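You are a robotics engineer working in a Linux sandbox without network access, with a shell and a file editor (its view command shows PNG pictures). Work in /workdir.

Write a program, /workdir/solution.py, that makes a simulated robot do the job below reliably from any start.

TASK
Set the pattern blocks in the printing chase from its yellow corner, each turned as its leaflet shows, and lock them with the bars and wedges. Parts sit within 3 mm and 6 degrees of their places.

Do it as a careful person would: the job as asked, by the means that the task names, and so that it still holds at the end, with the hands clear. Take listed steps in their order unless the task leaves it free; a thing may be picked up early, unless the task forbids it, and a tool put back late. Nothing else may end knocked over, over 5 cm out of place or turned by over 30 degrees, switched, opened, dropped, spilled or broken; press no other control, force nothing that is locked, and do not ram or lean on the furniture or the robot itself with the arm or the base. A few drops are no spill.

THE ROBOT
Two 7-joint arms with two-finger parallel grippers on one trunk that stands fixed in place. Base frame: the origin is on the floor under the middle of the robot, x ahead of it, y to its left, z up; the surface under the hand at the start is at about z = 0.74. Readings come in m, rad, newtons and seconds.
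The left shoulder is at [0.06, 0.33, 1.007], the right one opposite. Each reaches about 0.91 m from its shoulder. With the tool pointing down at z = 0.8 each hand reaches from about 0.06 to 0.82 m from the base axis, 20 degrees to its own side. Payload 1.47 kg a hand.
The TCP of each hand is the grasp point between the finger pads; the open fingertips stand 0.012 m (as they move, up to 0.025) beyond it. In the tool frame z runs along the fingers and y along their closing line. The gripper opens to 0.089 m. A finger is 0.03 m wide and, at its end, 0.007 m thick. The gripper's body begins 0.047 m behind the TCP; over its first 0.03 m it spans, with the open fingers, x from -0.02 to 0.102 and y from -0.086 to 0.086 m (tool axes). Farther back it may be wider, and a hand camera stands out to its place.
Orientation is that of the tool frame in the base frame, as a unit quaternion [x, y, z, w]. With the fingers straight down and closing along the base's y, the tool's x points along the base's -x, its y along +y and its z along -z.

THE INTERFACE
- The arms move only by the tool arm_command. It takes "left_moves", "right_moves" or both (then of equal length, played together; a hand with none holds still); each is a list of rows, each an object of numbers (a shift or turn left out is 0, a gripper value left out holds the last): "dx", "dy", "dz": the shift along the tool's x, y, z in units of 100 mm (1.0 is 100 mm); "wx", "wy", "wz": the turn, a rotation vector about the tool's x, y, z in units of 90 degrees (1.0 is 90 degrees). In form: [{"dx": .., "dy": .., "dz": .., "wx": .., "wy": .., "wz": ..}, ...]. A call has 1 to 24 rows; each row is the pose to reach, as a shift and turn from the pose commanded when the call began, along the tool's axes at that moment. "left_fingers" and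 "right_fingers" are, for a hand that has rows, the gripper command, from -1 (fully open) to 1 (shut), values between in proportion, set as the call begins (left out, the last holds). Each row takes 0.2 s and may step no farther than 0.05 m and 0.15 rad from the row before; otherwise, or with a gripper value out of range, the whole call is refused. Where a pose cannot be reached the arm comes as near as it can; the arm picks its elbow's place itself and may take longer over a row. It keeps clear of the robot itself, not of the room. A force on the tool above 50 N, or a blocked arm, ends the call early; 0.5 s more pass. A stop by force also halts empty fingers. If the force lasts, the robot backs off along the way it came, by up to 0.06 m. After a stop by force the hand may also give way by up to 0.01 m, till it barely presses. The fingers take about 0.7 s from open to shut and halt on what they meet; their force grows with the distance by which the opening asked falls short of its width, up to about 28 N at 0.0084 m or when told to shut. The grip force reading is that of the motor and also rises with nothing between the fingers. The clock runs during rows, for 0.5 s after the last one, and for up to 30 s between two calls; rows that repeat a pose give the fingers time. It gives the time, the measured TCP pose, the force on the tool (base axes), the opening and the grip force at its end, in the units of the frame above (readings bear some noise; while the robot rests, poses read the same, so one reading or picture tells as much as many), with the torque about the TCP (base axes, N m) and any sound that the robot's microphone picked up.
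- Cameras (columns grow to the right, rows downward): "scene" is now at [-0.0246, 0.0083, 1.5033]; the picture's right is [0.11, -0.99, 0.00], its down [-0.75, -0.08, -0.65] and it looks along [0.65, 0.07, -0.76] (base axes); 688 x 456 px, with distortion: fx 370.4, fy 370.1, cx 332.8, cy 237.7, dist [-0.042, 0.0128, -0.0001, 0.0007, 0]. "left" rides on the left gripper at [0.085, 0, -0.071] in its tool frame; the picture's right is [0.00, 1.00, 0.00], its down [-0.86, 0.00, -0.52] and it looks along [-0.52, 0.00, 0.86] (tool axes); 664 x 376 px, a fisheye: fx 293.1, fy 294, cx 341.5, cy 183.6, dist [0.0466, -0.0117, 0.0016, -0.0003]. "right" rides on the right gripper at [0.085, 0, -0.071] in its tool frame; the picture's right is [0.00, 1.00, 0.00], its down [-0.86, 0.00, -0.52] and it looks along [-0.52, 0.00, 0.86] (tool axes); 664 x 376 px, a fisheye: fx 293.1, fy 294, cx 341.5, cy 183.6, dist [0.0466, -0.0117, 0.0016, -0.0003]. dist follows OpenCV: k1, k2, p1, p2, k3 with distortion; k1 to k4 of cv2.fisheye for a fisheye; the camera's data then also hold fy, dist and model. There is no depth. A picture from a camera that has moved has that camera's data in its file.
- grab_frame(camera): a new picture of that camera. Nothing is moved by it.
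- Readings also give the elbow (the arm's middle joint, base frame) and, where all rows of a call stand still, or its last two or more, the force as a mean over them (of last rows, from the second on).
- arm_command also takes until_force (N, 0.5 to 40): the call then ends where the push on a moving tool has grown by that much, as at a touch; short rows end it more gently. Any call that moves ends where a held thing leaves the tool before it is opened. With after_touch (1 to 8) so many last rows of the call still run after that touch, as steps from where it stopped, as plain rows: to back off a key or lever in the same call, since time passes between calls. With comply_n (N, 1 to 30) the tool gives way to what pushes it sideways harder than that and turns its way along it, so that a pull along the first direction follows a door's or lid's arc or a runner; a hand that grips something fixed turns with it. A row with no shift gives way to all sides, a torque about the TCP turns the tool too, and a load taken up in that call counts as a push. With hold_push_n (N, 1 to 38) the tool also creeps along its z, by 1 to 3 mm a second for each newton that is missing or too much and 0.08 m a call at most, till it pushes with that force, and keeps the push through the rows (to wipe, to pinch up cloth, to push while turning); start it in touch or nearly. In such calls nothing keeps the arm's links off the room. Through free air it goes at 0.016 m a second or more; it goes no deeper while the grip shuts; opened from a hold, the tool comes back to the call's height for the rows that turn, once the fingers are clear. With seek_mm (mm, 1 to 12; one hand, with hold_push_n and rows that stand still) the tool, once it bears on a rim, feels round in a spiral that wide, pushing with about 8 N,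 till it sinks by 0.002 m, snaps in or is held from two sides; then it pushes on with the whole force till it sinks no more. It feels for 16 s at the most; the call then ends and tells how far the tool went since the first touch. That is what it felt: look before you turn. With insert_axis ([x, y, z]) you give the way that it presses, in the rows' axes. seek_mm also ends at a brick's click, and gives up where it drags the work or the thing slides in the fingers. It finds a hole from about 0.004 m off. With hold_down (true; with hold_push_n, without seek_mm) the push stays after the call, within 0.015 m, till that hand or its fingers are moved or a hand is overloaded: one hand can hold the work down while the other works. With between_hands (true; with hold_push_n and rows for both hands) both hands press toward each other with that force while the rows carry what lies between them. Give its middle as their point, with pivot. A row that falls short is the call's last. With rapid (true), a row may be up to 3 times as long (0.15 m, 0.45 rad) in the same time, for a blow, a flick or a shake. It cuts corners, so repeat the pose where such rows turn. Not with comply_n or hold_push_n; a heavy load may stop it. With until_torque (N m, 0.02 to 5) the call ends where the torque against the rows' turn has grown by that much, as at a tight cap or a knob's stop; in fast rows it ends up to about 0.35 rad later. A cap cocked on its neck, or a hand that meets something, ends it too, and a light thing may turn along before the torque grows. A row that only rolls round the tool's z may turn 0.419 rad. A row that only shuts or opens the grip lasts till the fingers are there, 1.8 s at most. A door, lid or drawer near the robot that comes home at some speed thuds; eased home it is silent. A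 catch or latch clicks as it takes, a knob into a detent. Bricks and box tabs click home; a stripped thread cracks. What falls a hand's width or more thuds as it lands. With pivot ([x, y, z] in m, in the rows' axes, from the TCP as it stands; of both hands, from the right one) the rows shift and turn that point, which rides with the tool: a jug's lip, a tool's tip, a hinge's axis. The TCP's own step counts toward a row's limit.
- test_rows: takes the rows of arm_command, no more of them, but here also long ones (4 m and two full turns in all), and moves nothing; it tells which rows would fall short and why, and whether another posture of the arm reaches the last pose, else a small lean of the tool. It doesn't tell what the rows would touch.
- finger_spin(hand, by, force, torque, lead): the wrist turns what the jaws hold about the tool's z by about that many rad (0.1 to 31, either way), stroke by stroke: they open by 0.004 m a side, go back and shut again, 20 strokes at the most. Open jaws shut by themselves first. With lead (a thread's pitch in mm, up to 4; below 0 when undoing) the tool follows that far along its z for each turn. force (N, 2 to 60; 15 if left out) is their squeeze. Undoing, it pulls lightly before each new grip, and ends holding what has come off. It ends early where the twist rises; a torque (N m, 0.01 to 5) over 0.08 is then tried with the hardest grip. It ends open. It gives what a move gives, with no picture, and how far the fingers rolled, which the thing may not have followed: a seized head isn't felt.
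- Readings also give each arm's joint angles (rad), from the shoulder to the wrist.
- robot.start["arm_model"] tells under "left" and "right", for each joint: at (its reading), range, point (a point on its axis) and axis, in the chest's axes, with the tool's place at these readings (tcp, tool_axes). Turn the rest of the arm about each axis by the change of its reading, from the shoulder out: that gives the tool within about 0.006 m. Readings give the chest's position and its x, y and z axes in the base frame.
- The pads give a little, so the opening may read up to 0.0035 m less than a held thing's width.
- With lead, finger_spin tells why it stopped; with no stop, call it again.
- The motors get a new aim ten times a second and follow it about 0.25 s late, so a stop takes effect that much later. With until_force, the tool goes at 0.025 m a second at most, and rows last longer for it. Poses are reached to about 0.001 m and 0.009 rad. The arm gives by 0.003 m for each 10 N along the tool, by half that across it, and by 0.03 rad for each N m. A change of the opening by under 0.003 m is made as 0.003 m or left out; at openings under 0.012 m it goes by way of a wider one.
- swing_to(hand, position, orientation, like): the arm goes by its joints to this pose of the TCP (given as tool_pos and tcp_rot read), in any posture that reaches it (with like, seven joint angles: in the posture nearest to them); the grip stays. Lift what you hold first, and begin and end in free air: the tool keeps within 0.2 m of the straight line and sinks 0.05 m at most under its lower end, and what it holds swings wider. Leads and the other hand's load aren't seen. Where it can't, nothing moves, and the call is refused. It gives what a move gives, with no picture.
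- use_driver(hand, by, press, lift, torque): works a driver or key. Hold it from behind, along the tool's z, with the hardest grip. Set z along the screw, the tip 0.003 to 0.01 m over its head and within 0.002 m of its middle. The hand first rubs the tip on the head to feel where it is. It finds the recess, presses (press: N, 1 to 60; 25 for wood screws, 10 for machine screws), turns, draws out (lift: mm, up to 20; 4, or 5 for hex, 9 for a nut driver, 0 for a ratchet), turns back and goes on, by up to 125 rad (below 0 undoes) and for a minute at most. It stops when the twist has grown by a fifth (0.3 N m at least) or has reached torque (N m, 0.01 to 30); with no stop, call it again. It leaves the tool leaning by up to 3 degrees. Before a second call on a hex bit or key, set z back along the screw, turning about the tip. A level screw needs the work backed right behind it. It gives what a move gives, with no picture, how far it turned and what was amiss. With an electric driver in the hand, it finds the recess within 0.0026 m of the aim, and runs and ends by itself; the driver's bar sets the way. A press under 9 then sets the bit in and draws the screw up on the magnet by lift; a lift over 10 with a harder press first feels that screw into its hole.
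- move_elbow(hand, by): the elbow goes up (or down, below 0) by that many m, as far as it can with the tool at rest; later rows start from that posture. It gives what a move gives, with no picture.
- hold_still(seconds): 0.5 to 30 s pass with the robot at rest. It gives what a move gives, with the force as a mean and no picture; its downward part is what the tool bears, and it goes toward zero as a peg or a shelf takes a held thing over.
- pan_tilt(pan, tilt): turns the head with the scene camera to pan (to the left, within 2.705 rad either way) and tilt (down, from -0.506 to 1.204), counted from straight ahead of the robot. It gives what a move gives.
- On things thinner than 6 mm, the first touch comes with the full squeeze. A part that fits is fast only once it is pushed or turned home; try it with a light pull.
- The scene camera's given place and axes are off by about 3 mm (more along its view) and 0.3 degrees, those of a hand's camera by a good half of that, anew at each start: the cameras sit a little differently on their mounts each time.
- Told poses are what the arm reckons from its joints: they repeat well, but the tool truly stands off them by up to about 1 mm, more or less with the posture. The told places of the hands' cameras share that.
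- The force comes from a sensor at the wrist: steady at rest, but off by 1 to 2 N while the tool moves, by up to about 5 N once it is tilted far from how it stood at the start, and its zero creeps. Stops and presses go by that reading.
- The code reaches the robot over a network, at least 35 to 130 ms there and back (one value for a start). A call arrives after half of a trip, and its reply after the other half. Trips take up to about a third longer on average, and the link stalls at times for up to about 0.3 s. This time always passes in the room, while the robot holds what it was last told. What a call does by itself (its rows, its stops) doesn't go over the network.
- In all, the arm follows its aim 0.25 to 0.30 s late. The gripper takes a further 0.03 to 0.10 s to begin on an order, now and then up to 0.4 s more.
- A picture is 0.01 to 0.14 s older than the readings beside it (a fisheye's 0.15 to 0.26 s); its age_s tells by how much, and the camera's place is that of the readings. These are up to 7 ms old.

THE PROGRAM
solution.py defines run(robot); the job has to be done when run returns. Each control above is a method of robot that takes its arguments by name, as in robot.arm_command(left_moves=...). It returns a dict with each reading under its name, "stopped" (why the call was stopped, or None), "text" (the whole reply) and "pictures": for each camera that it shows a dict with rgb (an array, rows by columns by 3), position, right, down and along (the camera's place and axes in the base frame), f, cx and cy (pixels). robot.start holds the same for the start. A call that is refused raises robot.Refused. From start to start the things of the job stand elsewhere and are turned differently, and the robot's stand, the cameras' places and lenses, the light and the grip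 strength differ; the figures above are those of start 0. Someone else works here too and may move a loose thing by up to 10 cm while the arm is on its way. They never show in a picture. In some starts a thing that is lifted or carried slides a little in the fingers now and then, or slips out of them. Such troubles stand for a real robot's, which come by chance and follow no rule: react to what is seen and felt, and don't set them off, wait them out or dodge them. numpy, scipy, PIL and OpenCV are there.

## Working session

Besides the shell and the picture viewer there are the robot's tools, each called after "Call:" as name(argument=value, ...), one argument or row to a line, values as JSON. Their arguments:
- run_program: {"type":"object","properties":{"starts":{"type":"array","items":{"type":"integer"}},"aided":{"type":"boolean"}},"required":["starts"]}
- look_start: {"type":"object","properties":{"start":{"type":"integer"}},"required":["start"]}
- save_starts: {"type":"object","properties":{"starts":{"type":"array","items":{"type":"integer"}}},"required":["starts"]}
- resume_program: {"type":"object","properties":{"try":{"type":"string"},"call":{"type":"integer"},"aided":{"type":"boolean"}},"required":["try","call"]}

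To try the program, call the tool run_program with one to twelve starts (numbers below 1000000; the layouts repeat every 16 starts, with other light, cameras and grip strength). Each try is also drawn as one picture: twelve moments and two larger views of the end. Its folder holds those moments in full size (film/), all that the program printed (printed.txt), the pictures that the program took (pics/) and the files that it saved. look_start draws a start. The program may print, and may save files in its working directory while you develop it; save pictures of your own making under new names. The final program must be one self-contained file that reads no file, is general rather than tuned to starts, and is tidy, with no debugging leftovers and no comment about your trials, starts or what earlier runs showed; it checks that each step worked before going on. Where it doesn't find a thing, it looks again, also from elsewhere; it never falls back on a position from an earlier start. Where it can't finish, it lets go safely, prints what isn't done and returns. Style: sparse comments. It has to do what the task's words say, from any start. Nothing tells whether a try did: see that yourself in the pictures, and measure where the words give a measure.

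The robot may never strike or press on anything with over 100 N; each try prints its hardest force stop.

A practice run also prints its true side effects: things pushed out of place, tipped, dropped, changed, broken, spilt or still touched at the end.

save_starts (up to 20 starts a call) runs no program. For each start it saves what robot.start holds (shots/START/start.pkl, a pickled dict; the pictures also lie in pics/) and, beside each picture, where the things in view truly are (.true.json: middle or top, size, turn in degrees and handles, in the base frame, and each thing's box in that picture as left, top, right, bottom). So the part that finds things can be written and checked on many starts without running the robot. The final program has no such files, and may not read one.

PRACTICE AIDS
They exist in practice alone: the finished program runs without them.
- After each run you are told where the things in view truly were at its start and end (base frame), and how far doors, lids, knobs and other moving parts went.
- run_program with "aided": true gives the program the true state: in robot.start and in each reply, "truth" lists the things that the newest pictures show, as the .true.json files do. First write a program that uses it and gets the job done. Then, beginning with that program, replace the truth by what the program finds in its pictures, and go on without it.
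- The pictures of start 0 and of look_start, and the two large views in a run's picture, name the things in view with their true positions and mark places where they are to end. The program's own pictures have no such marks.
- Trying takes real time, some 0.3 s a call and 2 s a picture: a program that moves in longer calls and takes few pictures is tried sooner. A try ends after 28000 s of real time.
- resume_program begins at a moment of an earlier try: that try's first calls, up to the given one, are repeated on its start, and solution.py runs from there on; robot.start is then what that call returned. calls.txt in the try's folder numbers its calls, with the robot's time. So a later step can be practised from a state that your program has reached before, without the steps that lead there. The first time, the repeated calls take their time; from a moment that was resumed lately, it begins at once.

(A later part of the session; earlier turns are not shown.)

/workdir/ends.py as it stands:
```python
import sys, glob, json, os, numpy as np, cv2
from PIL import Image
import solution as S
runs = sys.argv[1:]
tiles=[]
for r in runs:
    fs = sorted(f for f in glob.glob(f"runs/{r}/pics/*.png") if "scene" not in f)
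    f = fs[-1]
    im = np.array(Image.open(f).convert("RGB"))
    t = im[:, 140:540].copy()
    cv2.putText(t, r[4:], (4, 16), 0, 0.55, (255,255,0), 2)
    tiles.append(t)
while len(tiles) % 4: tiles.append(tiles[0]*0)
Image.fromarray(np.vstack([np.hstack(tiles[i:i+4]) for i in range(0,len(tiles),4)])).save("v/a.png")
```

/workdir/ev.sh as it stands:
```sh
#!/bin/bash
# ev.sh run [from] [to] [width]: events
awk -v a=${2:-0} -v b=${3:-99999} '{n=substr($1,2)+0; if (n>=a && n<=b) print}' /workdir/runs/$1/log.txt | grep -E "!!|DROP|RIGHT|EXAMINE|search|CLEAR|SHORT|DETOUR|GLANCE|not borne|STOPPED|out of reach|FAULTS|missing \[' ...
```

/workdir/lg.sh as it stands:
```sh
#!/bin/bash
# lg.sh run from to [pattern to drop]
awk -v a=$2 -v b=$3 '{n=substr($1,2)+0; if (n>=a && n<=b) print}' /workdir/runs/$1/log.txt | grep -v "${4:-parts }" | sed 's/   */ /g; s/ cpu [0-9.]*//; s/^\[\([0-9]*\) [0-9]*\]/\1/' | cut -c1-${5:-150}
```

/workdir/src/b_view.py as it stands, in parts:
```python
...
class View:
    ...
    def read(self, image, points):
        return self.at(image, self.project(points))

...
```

Call:
run_program(
  starts=[39,40,41,42,43,44,45,46,47,48,49,50],
)

```text
start 39: the program ran to its end; ended at 895 s after 537 calls; force stops 0; side effects: none; picture: runs/017_start39/film.png
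truly, at the start (base frame, m): printing chase middle [0.646, -0.031, 0.75], turned -93.0 degrees; leaf block middle [0.646, 0.154, 0.76], turned -175.0 degrees; point block middle [0.649, -0.307, 0.76], turned -90.0 degrees; point block middle [0.577, -0.306, 0.76], turned 2.0 degrees; leaf block middle [0.742, 0.388, 0.754], turned -81.0 degrees; point block middle [0.651, -0.242, 0.76], turned 175.0 degrees; ring block middle [0.643, 0.286, 0.76], turned 177.0 degrees; ring block middle [0.588, 0.205, 0.76], turned 83.0 degrees; point block middle [0.575, -0.372, 0.76], turned -177.0 degrees; point block middle [0.719, 0.156, 0.76], turned -91.0 degrees; ring block middle [0.723, -0.243, 0.76], turned -91.0 degrees; ring block middle [0.648, -0.373, 0.76], turned 177.0 degrees; point block middle [0.718, 0.256, 0.76], turned -82.0 degrees; leaf block middle [0.57, 0.283, 0.76], turned 0.0 degrees; point block middle [0.574, 0.152, 0.76], turned 87.0 degrees; point block middle [0.722, -0.309, 0.76], turned 86.0 degrees
truly, at the end (base frame, m): printing chase middle [0.646, -0.031, 0.75], turned -93.0 degrees; leaf block middle [0.61, -0.063, 0.762], turned 177.0 degrees; point block middle [0.646, -0.064, 0.762], turned -93.0 degrees; point block middle [0.72, -0.032, 0.762], turned -3.0 degrees; leaf block middle [0.723, 0.04, 0.762], turned -3.0 degrees; point block middle [0.682, -0.066, 0.762], turned 177.0 degrees; ring block middle [0.648, -0.028, 0.762], turned 177.0 degrees; ring block middle [0.65, 0.008, 0.762], turned 87.0 degrees; point block middle [0.614, 0.009, 0.762], turned 177.0 degrees; point block middle [0.721, 0.004, 0.762], turned -93.0 degrees; ring block middle [0.685, 0.006, 0.762], turned -3.0 degrees; ring block middle [0.684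, -0.03, 0.762], turned -93.0 degrees; point block middle [0.612, -0.027, 0.762], turned 87.0 degrees; leaf block middle [0.615, 0.045, 0.762], turned 87.0 degrees; point block middle [0.651, 0.044, 0.762], turned -3.0 degrees; point block middle [0.687, 0.042, 0.762], turned 87.0 degrees
[262 428] !! Trouble in move the right hand was stopped on its way
[262 428] !! Trouble in put a part slipped out of the fingers
[489 804] !! Trouble in take a wedge does not lie as it did
[534 887] FAULTS []
[536 895] END real 1734

start 40: the program ran to its end; ended at 886 s after 507 calls; force stops 0; side effects: none; picture: runs/017_start40/film.png
truly, at the start (base frame, m): printing chase middle [0.643, 0.061, 0.75], turned 175.0 degrees; leaf block middle [0.652, 0.25, 0.76], turned -176.0 degrees; point block middle [0.631, -0.191, 0.76], turned 93.0 degrees; point block middle [0.579, -0.196, 0.76], turned 3.0 degrees; leaf block middle [0.646, 0.306, 0.76], turned -2.0 degrees; point block middle [0.652, -0.13, 0.76], turned 176.0 degrees; ring block middle [0.652, 0.382, 0.76], turned 176.0 degrees; ring block middle [0.579, 0.316, 0.76], turned 95.0 degrees; point block middle [0.579, -0.262, 0.76], turned -176.0 degrees; point block middle [0.725, 0.25, 0.76], turned -92.0 degrees; ring block middle [0.725, -0.13, 0.76], turned -90.0 degrees; ring block middle [0.652, -0.262, 0.76], turned 178.0 degrees; point block middle [0.725, 0.316, 0.76], turned 91.0 degrees; leaf block middle [0.579, 0.382, 0.76], turned -2.0 degrees; point block middle [0.579, 0.25, 0.76], turned 86.0 degrees; point block middle [0.718, -0.185, 0.76], turned 75.0 degrees
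truly, at the end (base frame, m): printing chase middle [0.643, 0.061, 0.75], turned 175.0 degrees; leaf block middle [0.603, -0.009, 0.762], turned 175.0 degrees; point block middle [0.684, 0.091, 0.762], turned 85.0 degrees; point block middle [0.713, 0.016, 0.762], turned -5.0 degrees; leaf block middle [0.613, 0.098, 0.762], turned 85.0 degrees; point block middle [0.674, -0.016, 0.762], turned 175.0 degrees; ring block middle [0.645, 0.059, 0.762], turned 85.0 degrees; ring block middle [0.642, 0.023, 0.762], turned 175.0 degrees; point block middle [0.609, 0.062, 0.762], turned 175.0 degrees; point block middle [0.638, -0.013, 0.762], turned -95.0 degrees; ring block middle [0.681, 0.056, 0.762], turned -5.0 degrees; ring block middle [0.678, 0.02, 0.762], turned -95.0 degrees; point block middle [0.606, 0.027, 0.762], turned 85.0 degrees; leaf block middle [0.72, 0.088, 0.762], turned -5.0 degrees; point block middle [0.717, 0.052, 0.762], turned -95.0 degrees; point block middle [0.649, 0.095, 0.762], turned -5.0 degrees
[190 331] !! Trouble in take a point does not lie as it did
[504 878] FAULTS []
[506 886] END real 1710

start 41: the program ran to its end; ended at 866 s after 503 calls; force stops 0; side effects: none; picture: runs/017_start41/film.png
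truly, at the start (base frame, m): printing chase middle [0.623, 0.084, 0.75], turned -88.0 degrees; leaf block middle [0.627, 0.482, 0.754], turned -93.0 degrees; point block middle [0.649, -0.199, 0.76], turned -88.0 degrees; point block middle [0.576, -0.201, 0.76], turned 4.0 degrees; leaf block middle [0.64, 0.314, 0.76], turned 80.0 degrees; point block middle [0.647, -0.133, 0.76], turned 177.0 degrees; ring block middle [0.67, 0.369, 0.76], turned 103.0 degrees; ring block middle [0.579, 0.316, 0.76], turned 95.0 degrees; point block middle [0.586, -0.272, 0.76], turned -92.0 degrees; point block middle [0.725, 0.25, 0.76], turned -92.0 degrees; ring block middle [0.72, -0.132, 0.76], turned -89.0 degrees; ring block middle [0.65, -0.265, 0.76], turned 179.0 degrees; point block middle [0.725, 0.316, 0.76], turned 91.0 degrees; leaf block middle [0.579, 0.382, 0.76], turned -2.0 degrees; point block middle [0.579, 0.25, 0.76], turned 86.0 degrees; point block middle [0.721, -0.198, 0.76], turned 88.0 degrees
truly, at the end (base frame, m): printing chase middle [0.623, 0.084, 0.75], turned -88.0 degrees; leaf block middle [0.699, 0.053, 0.762], turned -88.0 degrees; point block middle [0.627, 0.05, 0.762], turned -88.0 degrees; point block middle [0.623, 0.158, 0.762], turned 2.0 degrees; leaf block middle [0.587, 0.157, 0.762], turned 92.0 degrees; point block middle [0.663, 0.052, 0.762], turned -178.0 degrees; ring block middle [0.624, 0.122, 0.762], turned 92.0 degrees; ring block middle [0.66, 0.124, 0.762], turned 2.0 degrees; point block middle [0.59, 0.085, 0.762], turned 92.0 degrees; point block middle [0.696, 0.125, 0.762], turned -88.0 degrees; ring block middle [0.661, 0.088, 0.762], turned -88.0 degrees; ring block middle [0.626, 0.086, 0.762],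 turned -178.0 degrees; point block middle [0.659, 0.16, 0.762], turned 92.0 degrees; leaf block middle [0.695, 0.161, 0.762], turned 2.0 degrees; point block middle [0.697, 0.089, 0.762], turned 2.0 degrees; point block middle [0.588, 0.121, 0.762], turned -178.0 degrees
[292 508] !! Trouble in grasp the fingers missed a point
[500 859] FAULTS []
[502 866] END real 1773

start 42: the program ran to its end; ended at 872 s after 522 calls; force stops 0; side effects: none; picture: runs/017_start42/film.png
truly, at the start (base frame, m): printing chase middle [0.639, 0.06, 0.75], turned -97.0 degrees; leaf block middle [0.582, 0.487, 0.754], turned -89.0 degrees; point block middle [0.646, -0.19, 0.76], turned -88.0 degrees; point block middle [0.574, -0.192, 0.76], turned 5.0 degrees; leaf block middle [0.652, 0.316, 0.76], turned -175.0 degrees; point block middle [0.644, -0.124, 0.76], turned 177.0 degrees; ring block middle [0.652, 0.382, 0.76], turned 176.0 degrees; ring block middle [0.579, 0.316, 0.76], turned 95.0 degrees; point block middle [0.575, -0.258, 0.76], turned -174.0 degrees; point block middle [0.725, 0.25, 0.76], turned -92.0 degrees; ring block middle [0.714, -0.151, 0.76], turned 97.0 degrees; ring block middle [0.648, -0.256, 0.76], turned 179.0 degrees; point block middle [0.725, 0.316, 0.76], turned 91.0 degrees; leaf block middle [0.567, 0.377, 0.76], turned -137.0 degrees; point block middle [0.579, 0.25, 0.76], turned 86.0 degrees; point block middle [0.709, -0.243, 0.76], turned -3.0 degrees
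truly, at the end (base frame, m): printing chase middle [0.639, 0.06, 0.75], turned -97.0 degrees; leaf block middle [0.721, 0.125, 0.762], turned -7.0 degrees; point block middle [0.637, 0.026, 0.762], turned -97.0 degrees; point block middle [0.65, 0.133, 0.762], turned -7.0 degrees; leaf block middle [0.601, 0.03, 0.762], turned 173.0 degrees; point block middle [0.685, 0.129, 0.762], turned 83.0 degrees; ring block middle [0.641, 0.062, 0.762], turned 173.0 degrees; ring block middle [0.645, 0.098, 0.762], turned 83.0 degrees; point block middle [0.673, 0.022, 0.762], turned 173.0 degrees; point block middle [0.717, 0.089, 0.762], turned -97.0 degrees; ring block middle [0.681, 0.093, 0.762], turned -7.0 degrees; ring block middle [0.677, 0.058, 0.762], turned -97.0 degrees; point block middle [0.713, 0.053, 0.762], turned -7.0 degrees; leaf block middle [0.614, 0.138, 0.762], turned 83.0 degrees; point block middle [0.61, 0.102, 0.762], turned 173.0 degrees; point block middle [0.605, 0.066, 0.762], turned 83.0 degrees
[68 124] !! Trouble in grasp the fingers missed a point
[322 532] !! Trouble in take a point does not lie as it did
[519 865] FAULTS []
[521 872] END real 1779

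start 43: the program ran to its end; ended at 956 s after 521 calls; force stops 0; side effects: none; picture: runs/017_start43/film.png
truly, at the start (base frame, m): printing chase middle [0.625, 0.059, 0.75], turned -87.0 degrees; leaf block middle [0.652, 0.25, 0.76], turned -176.0 degrees; point block middle [0.65, -0.225, 0.76], turned -87.0 degrees; point block middle [0.578, -0.227, 0.76], turned 5.0 degrees; leaf block middle [0.653, 0.328, 0.76], turned -4.0 degrees; point block middle [0.648, -0.159, 0.76], turned 177.0 degrees; ring block middle [0.652, 0.382, 0.76], turned 176.0 degrees; ring block middle [0.579, 0.355, 0.76], turned -149.0 degrees; point block middle [0.579, -0.293, 0.76], turned -174.0 degrees; point block middle [0.725, 0.25, 0.76], turned -92.0 degrees; ring block middle [0.721, -0.157, 0.76], turned -88.0 degrees; ring block middle [0.673, -0.277, 0.76], turned -94.0 degrees; point block middle [0.725, 0.316, 0.76], turned 91.0 degrees; leaf block middle [0.592, 0.485, 0.754], turned -15.0 degrees; point block middle [0.579, 0.25, 0.76], turned 86.0 degrees; point block middle [0.723, -0.223, 0.76], turned 89.0 degrees
truly, at the end (base frame, m): printing chase middle [0.625, 0.059, 0.75], turned -87.0 degrees; leaf block middle [0.593, 0.024, 0.762], turned -177.0 degrees; point block middle [0.624, 0.134, 0.762], turned 3.0 degrees; point block middle [0.699, 0.065, 0.762], turned 3.0 degrees; leaf block middle [0.588, 0.132, 0.762], turned 93.0 degrees; point block middle [0.629, 0.026, 0.762], turned -87.0 degrees; ring block middle [0.626, 0.098, 0.762], turned 93.0 degrees; ring block middle [0.663, 0.063, 0.762], turned -87.0 degrees; point block middle [0.665, 0.027, 0.762], turned -177.0 degrees; point block middle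 [0.698, 0.101, 0.762], turned -87.0 degrees; ring block middle [0.662, 0.099, 0.762], turned 3.0 degrees; ring block middle [0.627, 0.062, 0.762], turned -177.0 degrees; point block middle [0.591, 0.06, 0.762], turned 93.0 degrees; leaf block middle [0.696, 0.137, 0.762], turned 3.0 degrees; point block middle [0.66, 0.135, 0.762], turned 93.0 degrees; point block middle [0.59, 0.096, 0.762], turned -177.0 degrees
[519 950] FAULTS []
[520 956] END real 1768

start 44: the program ran to its end; ended at 951 s after 525 calls; force stops 0; side effects: none; picture: runs/017_start44/film.png
truly, at the start (base frame, m): printing chase middle [0.645, 0.125, 0.75], turned 3.0 degrees; leaf block middle [0.696, 0.314, 0.76], turned -172.0 degrees; point block middle [0.694, -0.153, 0.76], turned -92.0 degrees; point block middle [0.622, -0.15, 0.76], turned 1.0 degrees; leaf block middle [0.691, 0.379, 0.76], turned -171.0 degrees; point block middle [0.697, -0.087, 0.76], turned 173.0 degrees; ring block middle [0.687, 0.445, 0.76], turned 180.0 degrees; ring block middle [0.607, 0.368, 0.76], turned 156.0 degrees; point block middle [0.619, -0.216, 0.76], turned -178.0 degrees; point block middle [0.768, 0.319, 0.76], turned -88.0 degrees; ring block middle [0.77, -0.09, 0.76], turned -92.0 degrees; ring block middle [0.715, -0.219, 0.76], turned -13.0 degrees; point block middle [0.764, 0.384, 0.76], turned 95.0 degrees; leaf block middle [0.614, 0.44, 0.76], turned 2.0 degrees; point block middle [0.624, 0.309, 0.76], turned 90.0 degrees; point block middle [0.767, -0.156, 0.76], turned 84.0 degrees
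truly, at the end (base frame, m): printing chase middle [0.645, 0.125, 0.75], turned 3.0 degrees; leaf block middle [0.674, 0.201, 0.762], turned 3.0 degrees; point block middle [0.678, 0.129, 0.762], turned 3.0 degrees; point block middle [0.57, 0.124, 0.762], turned 93.0 degrees; leaf block middle [0.68, 0.093, 0.762], turned -87.0 degrees; point block middle [0.608, 0.089, 0.762], turned -87.0 degrees; ring block middle [0.606, 0.125, 0.762], turned -177.0 degrees; ring block middle [0.604, 0.161, 0.762], turned 93.0 degrees; point block middle [0.568, 0.159, 0.762], turned -177.0 degrees; point block middle [0.676, 0.165, 0.762], turned -87.0 degrees; ring block middle [0.642, 0.127, 0.762], turned -87.0 degrees; ring block middle [0.64, 0.163, 0.762], turned 3.0 degrees; point block middle [0.638, 0.199, 0.762], turned 93.0 degrees; leaf block middle [0.567, 0.195, 0.762], turned 93.0 degrees; point block middle [0.602, 0.197, 0.762], turned 3.0 degrees; point block middle [0.644, 0.091, 0.762], turned -177.0 degrees
[26 60] !! Trouble in take a leaf does not lie as it did
[189 356] !! Trouble in move the left hand was stopped on its way
[189 356] !! Trouble in put a part slipped out of the fingers
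[521 941] FAULTS []
[524 950] END real 1808

start 45: the program ran to its end; ended at 952 s after 527 calls; force stops 0; side effects: none; picture: runs/017_start45/film.png
truly, at the start (base frame, m): printing chase middle [0.593, 0.053, 0.75], turned 87.0 degrees; leaf block middle [0.652, 0.25, 0.76], turned -176.0 degrees; point block middle [0.65, -0.205, 0.76], turned -92.0 degrees; point block middle [0.577, -0.202, 0.76], turned 1.0 degrees; leaf block middle [0.652, 0.316, 0.76], turned -175.0 degrees; point block middle [0.653, -0.139, 0.76], turned 173.0 degrees; ring block middle [0.652, 0.382, 0.76], turned 176.0 degrees; ring block middle [0.579, 0.316, 0.76], turned 95.0 degrees; point block middle [0.575, -0.268, 0.76], turned -178.0 degrees; point block middle [0.725, 0.25, 0.76], turned -92.0 degrees; ring block middle [0.725, -0.142, 0.76], turned -92.0 degrees; ring block middle [0.647, -0.271, 0.76], turned 175.0 degrees; point block middle [0.729, 0.329, 0.76], turned 26.0 degrees; leaf block middle [0.579, 0.382, 0.76], turned -2.0 degrees; point block middle [0.579, 0.25, 0.76], turned 86.0 degrees; point block middle [0.725, -0.218, 0.76], turned 95.0 degrees
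truly, at the end (base frame, m): printing chase middle [0.593, 0.053, 0.75], turned 87.0 degrees; leaf block middle [0.623, -0.022, 0.762], turned -93.0 degrees; point block middle [0.518, 0.054, 0.762], turned 177.0 degrees; point block middle [0.556, 0.089, 0.762], turned -3.0 degrees; leaf block middle [0.515, -0.017, 0.762], turned 177.0 degrees; point block middle [0.517, 0.018, 0.762], turned 87.0 degrees; ring block middle [0.553, 0.017, 0.762], turned 177.0 degrees; ring block middle [0.554, 0.053, 0.762], turned 87.0 degrees; point block middle [0.587, -0.021, 0.762], turned 177.0 degrees; point block middle [0.551, -0.019, 0.762], turned -93.0 degrees; ring block middle [0.589, 0.015, 0.762], turned -93.0 degrees; ring block middle [0.59, 0.051, 0.762], turned -3.0 degrees; point block middle [0.625, 0.013, 0.762], turned -3.0 degrees; leaf block middle [0.52, 0.09, 0.762], turned 87.0 degrees; point block middle [0.592, 0.087, 0.762], turned 87.0 degrees; point block middle [0.626, 0.049, 0.762], turned -93.0 degrees
[26 59] !! Trouble in take a leaf does not lie as it did
[241 443] !! Trouble in move the right hand was stopped on its way
[241 443] !! Trouble in put a part slipped out of the fingers
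[284 518] !! Trouble in move the left hand was stopped on its way
[284 518] !! Trouble in put a part slipped out of the fingers
[524 944] FAULTS []
[526 952] END real 1890

start 46: the program ran to its end; ended at 964 s after 530 calls; force stops 0; side effects: none; picture: runs/017_start46/film.png
truly, at the start (base frame, m): printing chase middle [0.601, 0.071, 0.75], turned -92.0 degrees; leaf block middle [0.652, 0.25, 0.76], turned -176.0 degrees; point block middle [0.652, -0.196, 0.76], turned -89.0 degrees; point block middle [0.579, -0.196, 0.76], turned 3.0 degrees; leaf block middle [0.652, 0.316, 0.76], turned -175.0 degrees; point block middle [0.652, -0.13, 0.76], turned 176.0 degrees; ring block middle [0.652, 0.382, 0.76], turned 176.0 degrees; ring block middle [0.579, 0.316, 0.76], turned 95.0 degrees; point block middle [0.589, -0.262, 0.76], turned 175.0 degrees; point block middle [0.725, 0.25, 0.76], turned -92.0 degrees; ring block middle [0.725, -0.13, 0.76], turned -90.0 degrees; ring block middle [0.652, -0.262, 0.76], turned 178.0 degrees; point block middle [0.725, 0.316, 0.76], turned 91.0 degrees; leaf block middle [0.579, 0.382, 0.76], turned -2.0 degrees; point block middle [0.579, 0.25, 0.76], turned 86.0 degrees; point block middle [0.714, -0.197, 0.76], turned 15.0 degrees
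truly, at the end (base frame, m): printing chase middle [0.601, 0.071, 0.75], turned -92.0 degrees; leaf block middle [0.566, 0.038, 0.762], turned 178.0 degrees; point block middle [0.602, 0.037, 0.762], turned -92.0 degrees; point block middle [0.675, 0.071, 0.762], turned -2.0 degrees; leaf block middle [0.569, 0.146, 0.762], turned 88.0 degrees; point block middle [0.638, 0.036, 0.762], turned 178.0 degrees; ring block middle [0.604, 0.109, 0.762], turned 88.0 degrees; ring block middle [0.64, 0.108, 0.762], turned -2.0 degrees; point block middle [0.567, 0.074, 0.762], turned 88.0 degrees; point block middle [0.676, 0.107, 0.762], turned -92.0 degrees; ring block middle [0.639, 0.072, 0.762], turned -92.0 degrees; ring block middle [0.603, 0.073, 0.762], turned 178.0 degrees; point block middle [0.641, 0.144, 0.762], turned 88.0 degrees; leaf block middle [0.677, 0.143, 0.762], turned -2.0 degrees; point block middle [0.568, 0.11, 0.762], turned 178.0 degrees; point block middle [0.605, 0.145, 0.762], turned -2.0 degrees
[26 61] !! Trouble in take a leaf does not lie as it did
[56 116] !! Trouble in take a point does not lie as it did
[353 644] !! Trouble in take a point does not lie as it did
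[527 956] FAULTS []
[529 964] END real 1802

start 47: the program ran to its end; ended at 955 s after 540 calls; force stops 0; side effects: none; picture: runs/017_start47/film.png
truly, at the start (base frame, m): printing chase middle [0.676, 0.006, 0.75], turned -98.0 degrees; leaf block middle [0.604, 0.436, 0.754], turned 110.0 degrees; point block middle [0.702, -0.246, 0.76], turned -89.0 degrees; point block middle [0.629, -0.246, 0.76], turned 3.0 degrees; leaf block middle [0.719, 0.268, 0.76], turned -100.0 degrees; point block middle [0.702, -0.18, 0.76], turned 176.0 degrees; ring block middle [0.736, 0.323, 0.76], turned -81.0 degrees; ring block middle [0.629, 0.266, 0.76], turned 95.0 degrees; point block middle [0.629, -0.312, 0.76], turned -176.0 degrees; point block middle [0.714, 0.206, 0.76], turned -26.0 degrees; ring block middle [0.775, -0.18, 0.76], turned -90.0 degrees; ring block middle [0.702, -0.312, 0.76], turned 178.0 degrees; point block middle [0.775, 0.266, 0.76], turned 91.0 degrees; leaf block middle [0.629, 0.332, 0.76], turned -2.0 degrees; point block middle [0.629, 0.2, 0.76], turned 86.0 degrees; point block middle [0.779, -0.284, 0.76], turned -42.0 degrees
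truly, at the end (base frame, m): printing chase middle [0.676, 0.006, 0.75], turned -98.0 degrees; leaf block middle [0.653, 0.084, 0.762], turned 82.0 degrees; point block middle [0.673, -0.028, 0.762], turned -98.0 degrees; point block middle [0.688, 0.079, 0.762], turned -8.0 degrees; leaf block middle [0.637, -0.023, 0.762], turned 172.0 degrees; point block middle [0.709, -0.033, 0.762], turned 172.0 degrees; ring block middle [0.683, 0.044, 0.762], turned 82.0 degrees; ring block middle [0.719, 0.038, 0.762], turned -8.0 degrees; point block middle [0.643, 0.013, 0.762], turned 82.0 degrees; point block middle [0.755, 0.033, 0.762], turned -98.0 degrees; ring block middle [0.678, 0.008, 0.762], turned 172.0 degrees; ring block middle [0.714, 0.003, 0.762], turned -98.0 degrees; point block middle [0.648, 0.049, 0.762], turned 172.0 degrees; leaf block middle [0.76, 0.069, 0.762], turned -8.0 degrees; point block middle [0.724, 0.074, 0.762], turned 82.0 degrees; point block middle [0.749, -0.002, 0.762], turned -8.0 degrees
[241 424] !! Trouble in take a ring does not lie as it did
[359 639] !! Trouble in take a point does not lie as it did
[537 947] FAULTS []
[539 955] END real 1800

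start 48: the program ran to its end; ended at 908 s after 532 calls; force stops 0; side effects: none; picture: runs/017_start48/film.png
truly, at the start (base frame, m): printing chase middle [0.614, 0.005, 0.75], turned -179.0 degrees; leaf block middle [0.652, 0.2, 0.76], turned -176.0 degrees; point block middle [0.652, -0.246, 0.76], turned -89.0 degrees; point block middle [0.579, -0.246, 0.76], turned 3.0 degrees; leaf block middle [0.652, 0.266, 0.76], turned -175.0 degrees; point block middle [0.652, -0.18, 0.76], turned 176.0 degrees; ring block middle [0.567, 0.334, 0.76], turned 34.0 degrees; ring block middle [0.579, 0.266, 0.76], turned 95.0 degrees; point block middle [0.579, -0.312, 0.76], turned -176.0 degrees; point block middle [0.725, 0.2, 0.76], turned -92.0 degrees; ring block middle [0.725, -0.18, 0.76], turned -90.0 degrees; ring block middle [0.652, -0.312, 0.76], turned 178.0 degrees; point block middle [0.743, 0.35, 0.76], turned 106.0 degrees; leaf block middle [0.623, 0.437, 0.754], turned 93.0 degrees; point block middle [0.579, 0.2, 0.76], turned 86.0 degrees; point block middle [0.73, -0.262, 0.76], turned 16.0 degrees
truly, at the end (base frame, m): printing chase middle [0.614, 0.005, 0.75], turned -179.0 degrees; leaf block middle [0.579, 0.038, 0.762], turned 91.0 degrees; point block middle [0.618, -0.069, 0.762], turned -89.0 degrees; point block middle [0.689, -0.032, 0.762], turned 1.0 degrees; leaf block middle [0.582, -0.07, 0.762], turned -179.0 degrees; point block middle [0.654, -0.069, 0.762], turned -179.0 degrees; ring block middle [0.652, 0.003, 0.762], turned 1.0 degrees; ring block middle [0.616, 0.003, 0.762], turned 91.0 degrees; point block middle [0.688, 0.004, 0.762], turned -89.0 degrees; point block middle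 [0.615, 0.039, 0.762], turned 1.0 degrees; ring block middle [0.653, -0.033, 0.762], turned -89.0 degrees; ring block middle [0.617, -0.033, 0.762], turned -179.0 degrees; point block middle [0.58, 0.002, 0.762], turned -179.0 degrees; leaf block middle [0.687, 0.04, 0.762], turned 1.0 degrees; point block middle [0.581, -0.034, 0.762], turned 91.0 degrees; point block middle [0.651, 0.039, 0.762], turned 91.0 degrees
[67 121] !! Trouble in move the right hand was stopped on its way
[67 121] !! Trouble in put a part slipped out of the fingers
[187 323] !! Trouble in move the left hand was stopped on its way
[187 323] !! Trouble in put a part slipped out of the fingers
[355 610] !! Trouble in move the left hand was stopped on its way
[355 610] !! Trouble in put a part slipped out of the fingers
[529 900] FAULTS []
[531 908] END real 1723

start 49: the program ran to its end; ended at 879 s after 502 calls; force stops 0; side effects: none; picture: runs/017_start49/film.png
truly, at the start (base frame, m): printing chase middle [0.604, 0.065, 0.75], turned 166.0 degrees; leaf block middle [0.652, 0.25, 0.76], turned -176.0 degrees; point block middle [0.646, -0.182, 0.76], turned 3.0 degrees; point block middle [0.579, -0.196, 0.76], turned 3.0 degrees; leaf block middle [0.652, 0.316, 0.76], turned -175.0 degrees; point block middle [0.652, -0.13, 0.76], turned 176.0 degrees; ring block middle [0.652, 0.382, 0.76], turned 176.0 degrees; ring block middle [0.579, 0.316, 0.76], turned 95.0 degrees; point block middle [0.579, -0.262, 0.76], turned -176.0 degrees; point block middle [0.725, 0.25, 0.76], turned -92.0 degrees; ring block middle [0.725, -0.13, 0.76], turned -90.0 degrees; ring block middle [0.652, -0.262, 0.76], turned 178.0 degrees; point block middle [0.725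, 0.316, 0.76], turned 91.0 degrees; leaf block middle [0.591, 0.487, 0.754], turned 71.0 degrees; point block middle [0.579, 0.25, 0.76], turned 86.0 degrees; point block middle [0.742, -0.212, 0.76], turned 111.0 degrees
truly, at the end (base frame, m): printing chase middle [0.604, 0.065, 0.75], turned 166.0 degrees; leaf block middle [0.553, 0.002, 0.762], turned 166.0 degrees; point block middle [0.675, 0.045, 0.762], turned -104.0 degrees; point block middle [0.666, 0.01, 0.762], turned -14.0 degrees; leaf block middle [0.579, 0.106, 0.762], turned 76.0 degrees; point block middle [0.57, 0.072, 0.762], turned 166.0 degrees; ring block middle [0.596, 0.028, 0.762], turned 166.0 degrees; ring block middle [0.64, 0.054, 0.762], turned -14.0 degrees; point block middle [0.622, -0.016, 0.762], turned 166.0 degrees; point block middle [0.587, -0.007, 0.762], turned -104.0 degrees; ring block middle [0.631, 0.019, 0.762], turned -104.0 degrees; ring block middle [0.605, 0.063, 0.762], turned 76.0 degrees; point block middle [0.649, 0.089, 0.762], turned 76.0 degrees; leaf block middle [0.684, 0.08, 0.762], turned -14.0 degrees; point block middle [0.561, 0.037, 0.762], turned 76.0 degrees; point block middle [0.614, 0.097, 0.762], turned -14.0 degrees
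[499 869] FAULTS []
[501 879] END real 1775

start 50: the program ran to its end; ended at 1042 s after 580 calls; force stops 0; side effects: none; picture: runs/017_start50/film.png
truly, at the start (base frame, m): printing chase middle [0.66, 0.051, 0.75], turned -178.0 degrees; leaf block middle [0.652, 0.25, 0.76], turned -176.0 degrees; point block middle [0.652, -0.196, 0.76], turned -89.0 degrees; point block middle [0.579, -0.196, 0.76], turned 3.0 degrees; leaf block middle [0.652, 0.316, 0.76], turned -175.0 degrees; point block middle [0.652, -0.13, 0.76], turned 176.0 degrees; ring block middle [0.675, 0.375, 0.76], turned -152.0 degrees; ring block middle [0.579, 0.316, 0.76], turned 95.0 degrees; point block middle [0.579, -0.262, 0.76], turned -176.0 degrees; point block middle [0.725, 0.25, 0.76], turned -92.0 degrees; ring block middle [0.725, -0.13, 0.76], turned -90.0 degrees; ring block middle [0.652, -0.262, 0.76], turned 178.0 degrees; point block middle [0.738, 0.334, 0.76], turned -105.0 degrees; leaf block middle [0.691, 0.486, 0.754], turned 104.0 degrees; point block middle [0.579, 0.25, 0.76], turned 86.0 degrees; point block middle [0.748, -0.215, 0.76], turned -178.0 degrees
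truly, at the end (base frame, m): printing chase middle [0.66, 0.051, 0.75], turned -178.0 degrees; leaf block middle [0.628, -0.024, 0.762], turned -178.0 degrees; point block middle [0.664, -0.024, 0.762], turned -88.0 degrees; point block middle [0.735, 0.014, 0.762], turned 2.0 degrees; leaf block middle [0.733, 0.086, 0.762], turned 2.0 degrees; point block middle [0.7, -0.023, 0.762], turned -178.0 degrees; ring block middle [0.662, 0.048, 0.762], turned 92.0 degrees; ring block middle [0.698, 0.049, 0.762], turned 2.0 degrees; point block middle [0.626, 0.047, 0.762], turned -178.0 degrees; point block middle [0.734, 0.05, 0.762], turned -88.0 degrees; ring block middle [0.699, 0.013, 0.762], turned -88.0 degrees; ring block middle [0.663, 0.012, 0.762], turned -178.0 degrees; point block middle [0.697, 0.085, 0.762], turned 92.0 degrees; leaf block middle [0.625, 0.083, 0.762], turned 92.0 degrees; point block middle [0.627, 0.012, 0.762], turned 92.0 degrees; point block middle [0.661, 0.084, 0.762], turned 2.0 degrees
[82 154] !! Trouble in take a leaf does not lie as it did
[100 185] !! Trouble in move the left hand was stopped on its way
[100 185] !! Trouble in put a part slipped out of the fingers
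[383 692] !! Trouble in move the left hand was stopped on its way
[383 692] !! Trouble in put a part slipped out of the fingers
[508 914] !! Trouble in move the right hand was stopped on its way
[508 914] !! Trouble in put a part slipped out of the fingers
[577 1034] FAULTS []
[579 1042] END real 1899
```

```bash
cd /workdir && python3 - <<'EOF'
import re
s=open('ends.py').read()
s=s.replace('t = im[:, 140:540].copy()','t = cv2.resize(im[:, 140:540], None, fx=.75, fy=.75, interpolation=cv2.INTER_AREA)')
open('ends.py','w').write(s)
EOF
python3 ends.py $(cd runs; ls -d 017_*); for s in 46 47 50; do echo == $s; ./ev.sh 017_start$s 0 9999 130; done; for s in $(seq 39 50); do echo -n "$s: "; grep -E "press height" runs/017_start$s/log.txt | awk '{printf "%s ", $NF}'; grep forme runs/017_start$s/log.txt | tail -1 | awk '{m=0; for(i=4;i<=NF;i++){split($i,a,","); d=sqrt(a[1]^2+a[2]^2); if(d>m)m=d}; print "max", m, $(NF-3),$(NF-2),$(NF-1),$NF}'; done
```

```text
== 46
26 !! take a leaf does not lie as it did
27 EXAMINE (581.6,385.6,821.7)
36 search 1.31 leaf (578.7,381.7,760.0) up (0.00,0.00,1.00)
56 !! take a point does not lie as it did
57 EXAMINE (724.8,248.5,821.2)
66 search 1.38 point (749.9,264.9,760.0) up (0.00,0.00,1.00)
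66 search 1.23 point (578.2,250.5,760.0) up (0.00,0.00,1.00)
353 !! take a point does not lie as it did
354 EXAMINE (595.5,-244.5,820.8)
363 search 1.33 point (588.1,-261.9,760.0) up (0.00,0.00,1.00)
527 FAULTS []
== 47
241 !! take a ring does not lie as it did
242 EXAMINE (767.9,-188.3,821.3)
251 search 1.18 ring (775.0,-181.7,760.0) up (0.00,0.00,1.00)
251 PLAN ring block 3,3 right DETOUR score 3.60 of 1 (776.0,-181.4,746.0)y-89.8 head 0 tilt 20
266 SHORT right (442.1,0.3,840.2) head 0 lean 20 rt: row 4, 5, 6, 7 (row 4: joint 7 at its end (1 is at the shoulder); short by 0.
359 !! take a point does not lie as it did
360 EXAMINE (644.7,-305.5,821.1)
369 search 1.33 point (629.8,-313.8,760.0) up (0.00,0.00,1.00)
537 FAULTS []
== 50
82 !! take a leaf does not lie as it did
83 EXAMINE (650.8,316.2,821.8)
92 search 1.38 leaf (625.1,330.1,760.0) up (0.00,0.00,1.00)
100 STOPPED stopped in row 1 (left hand): the held thing left the tool
100 !! move the left hand was stopped on its way
100 !! put a part slipped out of the fingers
101 EXAMINE (650.0,250.1,821.4)
110 search 1.25 leaf (651.7,250.6,760.0) up (0.00,0.00,1.00)
383 STOPPED stopped in row 18 (left hand): the held thing left the tool
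383 !! move the left hand was stopped on its way
383 !! put a part slipped out of the fingers
384 EXAMINE (608.2,87.3,820.7)
393 search 1.64 leaf (617.1,109.0,768.9) up (0.60,-0.08,0.80)
393 RIGHT leaf left 10.6 w36 m1.9 up 0.80->1.00 h-8 t-0 r-0 -> h-45 t37 r0 (450.0,0.0,740.0)
407 EXAMINE (450.0,0.0,754.0)
415 search 1.40 leaf (451.0,-1.3,754.0) up (0.00,0.00,1.00)
508 STOPPED stopped in row 4 (right hand): the held thing left the tool
508 !! move the right hand was stopped on its way
508 !! put a part slipped out of the fingers
509 EXAMINE (779.4,-364.3,821.5)
518 search 1.76 wedge (761.1,-372.6,752.0) up (0.00,0.00,1.00)
577 FAULTS []
39: -0.3 -0.6 -0.4 -0.6 max 0.894427 0.2,-0.0,1 0.2,-0.3,0 -0.1,-0.0,-0 0.6,0.1,2
40: -0.5 -0.1 -0.2 0.3 max 1.20416 -0.2,0.0,0 -0.3,0.4,0 -0.9,-0.0,1 0.5,1.0,-0
41: -0.7 -0.4 -0.6 -0.5 max 1.20416 0.2,-0.2,1 0.1,0.0,0 -1.0,-0.4,-0 0.1,1.2,-1
42: -0.4 -0.7 -0.9 -0.3 max 1.14018 1.1,0.2,-0 -0.4,0.2,0 -0.3,-0.8,0 0.5,0.4,0
43: 0.2 -0.6 0.2 -0.7 max 1.34536 1.2,-0.1,0 1.1,0.3,-0 0.1,-0.8,-0 -0.5,1.1,-3
44: -1.5 0.2 -0.9 -0.5 max 0.781025 -0.4,-0.2,0 -0.4,-0.1,1 0.1,0.0,-0 -0.0,0.1,-0
45: -0.1 -0.3 0.1 -0.2 max 1.78885 0.5,-0.5,-1 1.6,-0.8,1 -1.3,0.1,-0 0.2,0.3,0
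46: -1.0 -0.5 -0.6 -0.5 max 1.28062 0.1,0.6,1 0.2,0.1,0 -0.5,-0.4,-1 0.6,0.6,0
47: -0.3 -1.1 -0.5 -0.5 max 1.22066 1.2,-0.1,0 -0.1,0.3,0 -0.0,-0.8,-0 0.9,0.8,-0
48: -1.0 -0.3 0.0 -0.4 max 1.60312 -0.2,-0.0,0 -0.1,0.5,-0 -1.6,0.1,-1 0.7,0.5,-1
49: -0.4 0.2 -0.2 0.3 max 0.948683 0.9,-0.3,0 0.2,-0.3,-1 -0.3,-0.3,-0 0.2,0.7,-0
50: -0.5 -0.2 -0.3 -0.7 max 1.58114 -0.0,-0.1,0 -0.2,0.5,0 -0.9,-0.7,0 0.9,1.3,1
```

View /workdir/v/a.png

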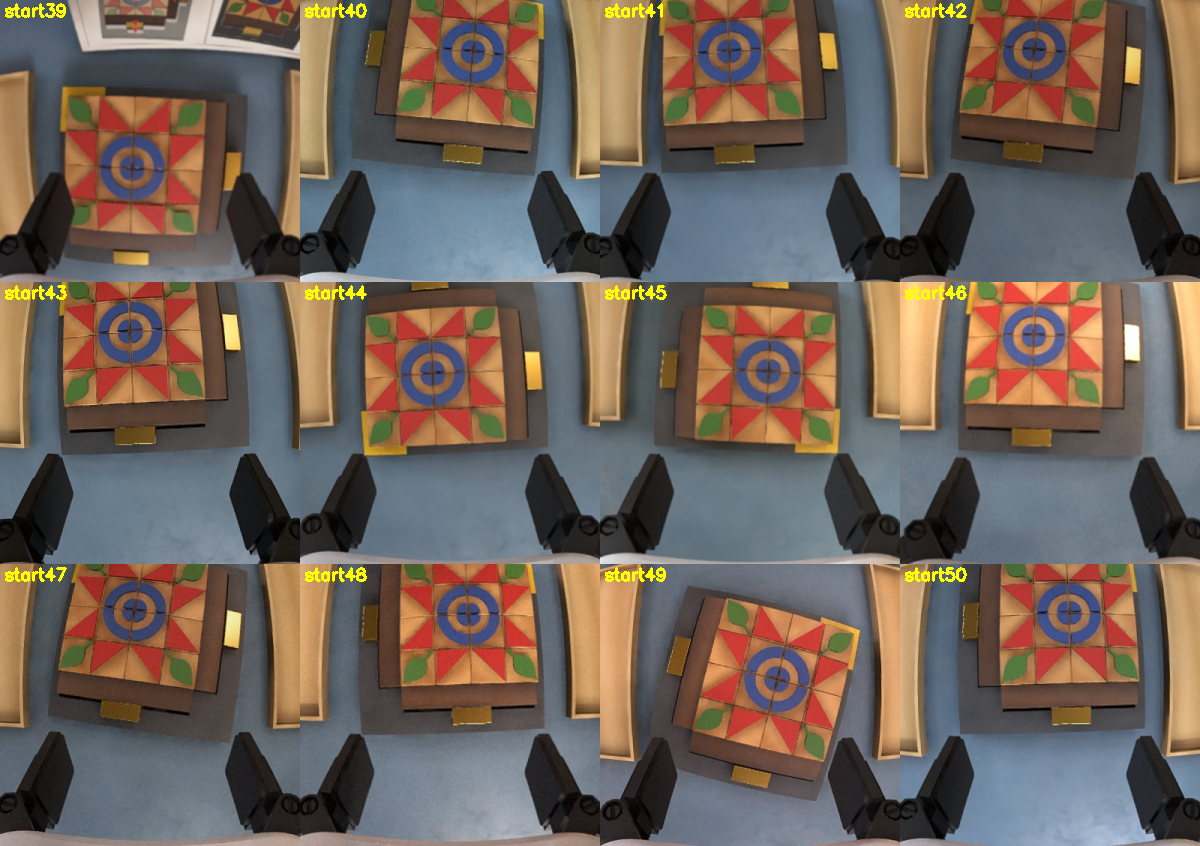

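```bash
cd /workdir && for a in 46:26 46:353 47:241 47:359 44:26 45:26 42:322 40:190 39:489; do s=${a%:*}; n=${a#*:}; echo "== $a"; ./lg.sh 017_start$s $((n-4)) $n "wrist|forme|chase" 150; ./lg.sh 017_start$s $((n+10)) $((n+10)) "wrist|forme|chase|parts|examined" 150; done; cat t18.py
```

```text
== 46:26
22 posture right (-2.52,0.69,2.34,2.54,-0.59,0.84,0.20)
23 unfold right (-0.71,-0.52,0.41,2.56,0.45,0.77,-0.59)
26 parts 48422 sure 5
26 same None
26 !! Trouble in take a leaf does not lie as it did
26 RECOVER at (581.4,378.7,840.5) None
36 parts 48422 sure 4
36 parts 48422 sure 6
36 parts 48422 sure 8
36 parts 48422 sure 7
36 search 1.31 leaf (578.7,381.7,760.0) up (0.00,0.00,1.00)
36 examined: missing [] fallen []
36 PLAN leaf block 1,1 left direct score 3.92 of 4 (579.1,382.0,746.0)y-1.5 head -2 tilt 20
== 46:353
349 posture left (-0.37,-0.49,0.10,2.57,0.21,0.73,-0.40)
350 unfold left (-0.71,-0.52,0.41,2.56,0.44,0.78,-0.58)
353 parts 48422 sure 2
353 same None
353 !! Trouble in take a point does not lie as it did
353 RECOVER at (591.1,-239.2,839.6) None
363 parts 48422 sure 1
363 parts 48422 sure 2
363 parts 48422 sure 3
363 parts 48422 sure 3
363 search 1.33 point (588.1,-261.9,760.0) up (0.00,0.00,1.00)
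363 examined: missing [] fallen []
363 PLAN point block 4,3 right direct score 3.46 of 1 (588.0,-262.0,746.0)y174.9 head 85 tilt 20
== 47:241
237 posture left (0.37,-0.58,-0.59,2.56,-0.35,0.77,0.03)
238 unfold left (-0.71,-0.52,0.41,2.56,0.45,0.77,-0.58)
241 parts 48422 sure 2
241 same None
241 !! Trouble in take a ring does not lie as it did
241 RECOVER at (765.8,-194.8,840.1) None
251 parts 48422 sure 4
251 parts 48422 sure 5
251 parts 48422 sure 2
251 parts 48422 sure 3
251 search 1.18 ring (775.0,-181.7,760.0) up (0.00,0.00,1.00)
251 examined: missing [] fallen []
251 PLAN ring block 3,3 right DETOUR score 3.60 of 1 (776.0,-181.4,746.0)y-89.8 head 0 tilt 20
== 47:359
355 posture left (0.83,-0.87,-0.94,2.52,-0.82,0.97,0.37)
356 unfold left (-0.71,-0.52,0.42,2.56,0.44,0.77,-0.58)
359 parts 48422 sure 1
359 same None
359 !! Trouble in take a point does not lie as it did
359 RECOVER at (639.6,-301.0,839.9) None
369 parts 48422 sure 1
369 parts 48422 sure 2
369 parts 48422 sure 3
369 parts 48422 sure 2
369 search 1.33 point (629.8,-313.8,760.0) up (0.00,0.00,1.00)
369 examined: missing [] fallen []
369 PLAN point block 4,3 right direct score 2.99 of 1 (629.8,-314.1,746.0)y-176.2 head 4 tilt 10
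== 44:26
22 posture right (-2.37,0.81,2.23,2.53,-0.76,0.92,0.33)
23 unfold right (-0.71,-0.52,0.41,2.56,0.45,0.77,-0.58)
26 parts 48422 sure 6
26 same None
26 !! Trouble in take a leaf does not lie as it did
26 RECOVER at (612.7,443.3,840.2) None
36 parts 48422 sure 3
36 parts 48422 sure 5
36 parts 48422 sure 8
36 parts 48422 sure 7
36 search 1.30 leaf (615.4,440.6,760.0) up (0.00,0.00,1.00)
36 examined: missing [] fallen []
36 PLAN leaf block 1,1 left direct score 3.77 of 4 (615.6,440.9,746.0)y1.8 head 2 tilt 20
== 45:26
22 posture right (-2.42,0.77,2.27,2.53,-0.71,0.90,0.29)
23 unfold right (-0.71,-0.52,0.42,2.56,0.45,0.78,-0.58)
26 parts 48422 sure 6
26 same None
26 !! Trouble in take a leaf does not lie as it did
26 RECOVER at (575.5,384.9,840.1) None
36 parts 48422 sure 3
36 parts 48422 sure 5
36 parts 48422 sure 6
36 parts 48422 sure 6
36 search 1.58 bar (512.1,479.5,751.0) up (0.00,0.00,1.00)
36 search 1.16 leaf (578.8,381.6,760.0) up (0.00,0.00,1.00)
36 examined: missing [] fallen []
36 PLAN leaf block 1,1 left direct score 3.86 of 4 (650.9,316.1,746.0)y-174.4 head 6 tilt 20
== 42:322
319 chase True (639.0,61.3,740.0)y-96.4 moved (-0.0,-0.0,-0.0) fit (0.93,0.69)
319 parts 48422 sure 12
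319 forme -0.2,0.1,0 -1.3,-0.3,-0 -0.9,-0.4,-0 0.2,-0.0,0 0.0,-0.2,-0 -0.5,0.5,0 0.0,0.5,-0 0.1,-0.3,0 -0.2,0.2,-0 -0.5,-0.1,-1 -0.1,-0.3,-0 0.2,0.1,0
319 PLAN point block 4,2 left direct score 3.42 of 2 (653.9,241.9,746.0)y-141.4 head -51 tilt 20
322 parts 48422 sure 6
322 same None
322 !! Trouble in take a point does not lie as it did
322 RECOVER at (652.2,244.1,840.1) None
332 parts 48422 sure 7
332 parts 48422 sure 6
332 parts 48422 sure 6
332 parts 48422 sure 15
332 search 1.27 point (651.3,260.0,760.0) up (0.00,0.00,1.00)
332 examined: missing [] fallen []
332 PLAN point block 4,2 left direct score 3.47 of 2 (650.6,260.2,746.0)y83.9 head -6 tilt 20
== 40:190
187 chase True (642.5,62.1,740.3)y174.2 moved (-0.2,0.2,-0.1) fit (0.88,0.74)
187 parts 48422 sure 5
187 forme 0.4,-0.0,-1 -0.2,0.3,-0 -0.3,-0.0,0 0.4,0.3,1 0.2,0.0,-0 -0.9,0.1,1 0.2,-0.4,-1 0.4,0.7,0
187 PLAN point block 3,1 left direct score 3.42 of 4 (594.8,242.3,746.0)y-49.7 head 40 tilt 20
190 parts 48422 sure 3
190 same None
190 !! Trouble in take a point does not lie as it did
190 RECOVER at (590.5,239.1,839.7) None
200 parts 48422 sure 2
200 parts 48422 sure 4
200 parts 48422 sure 3
200 parts 48422 sure 4
200 search 1.24 point (578.6,250.2,760.0) up (0.00,0.00,1.00)
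200 examined: missing [] fallen []
200 PLAN point block 3,1 left direct score 3.19 of 4 (579.2,250.2,746.0)y85.7 head 86 tilt 20
== 39:489
485 chase True (645.4,-30.5,739.9)y-92.6 moved (0.1,-0.0,0.3) fit (0.85,0.73)
485 parts 48422 sure 13
485 forme 0.3,-0.5,0 0.2,0.4,-0 -0.1,-0.1,0 -0.1,-0.1,0 0.6,-0.2,0 -0.6,-0.0,1 0.2,0.0,-0 -0.4,-0.1,-0 0.4,0.4,-0 -0.3,-0.7,1 0.7,0.2,1 -0.2,0.5,0 0.2
485 PLAN second wedge left direct score 3.48 of 1 (659.9,215.6,746.0)y141.7 head -38 tilt 10
489 parts 48422 sure 2
489 same None
489 !! Trouble in take a wedge does not lie as it did
489 RECOVER at (658.2,218.5,841.9) None
499 parts 48422 sure 2
499 parts 48422 sure 1
499 parts 48422 sure 1
499 parts 48422 sure 8
499 search 1.95 wedge (661.5,216.5,758.0) up (0.00,0.00,1.00)
499 examined: missing [] fallen []
499 PLAN second wedge left direct score 3.46 of 1 (661.6,216.2,746.0)y141.2 head 141 tilt 10
from dev import *
from t2 import draw
ims=[]; W=int(sys.argv[1])
for a in sys.argv[2:]:
    run,n=a.split(':'); L=looks(run); n=int(n); keys=list(L); v,B,s=restore(L[n]); _,B,s2=restore(L[keys[min(keys.index(n)+1,len(keys)-1)]])
    im=draw(v,shape_of('chase'),B.chase,2)
    for p in B.parts: im=draw(v,shape_of(p.kind),p.pose,2,im)
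    if s['held']: im=draw(v,shape_of(s['held']),v.tool*Pose(*s['grip']).inverse(),2,im)
    c=(v.project(v.tool([0,0,.04]))*2).astype(int); x0=np.clip(c[0]-W//2,0,1328-W); y0=np.clip(c[1]-W//2,0,752-W)
    ims.append(im[y0:y0+W,x0:x0+W])
tile(ims,nc=1300//W)
```

```bash
cd /workdir && for a in 46:26 46:353 47:241 47:359 44:26 45:26; do s=${a%:*}; n=${a#*:}; grep PLAN runs/017_start$s/log.txt | awk -v n=$n '{k=substr($1,2)+0; if (k<n) l=$0} END{print l}' | cut -c1-130; done; python3 t18.py 420 017_start46:26 017_start46:353 017_start47:241 017_start47:359 017_start44:26 017_start39:489
```

```text
[21 47] PLAN leaf block 1,1 left direct score 3.26 of 4 (581.5,384.6,746.0)y177.8 head 88 tilt 20 cpu 0.8
[348 633] PLAN point block 4,3 right direct score 3.40 of 1 (596.5,-245.6,746.0)y39.8 head -50 tilt 20 cpu 0.5
[236 411] PLAN ring block 3,3 right direct score 2.63 of 1 (769.0,-186.5,746.0)y-107.9 head 72 tilt 20 cpu 0.3
[354 627] PLAN point block 4,3 right direct score 3.15 of 1 (646.4,-306.0,746.0)y-41.6 head -42 tilt 20 cpu 0.4
[21 47] PLAN leaf block 1,1 left direct score 3.63 of 4 (618.6,443.5,746.0)y-179.3 head 1 tilt 20 cpu 0.9
[21 46] PLAN leaf block 1,1 left direct score 3.80 of 4 (581.5,385.0,746.0)y179.2 head -1 tilt 20 cpu 1.3
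```

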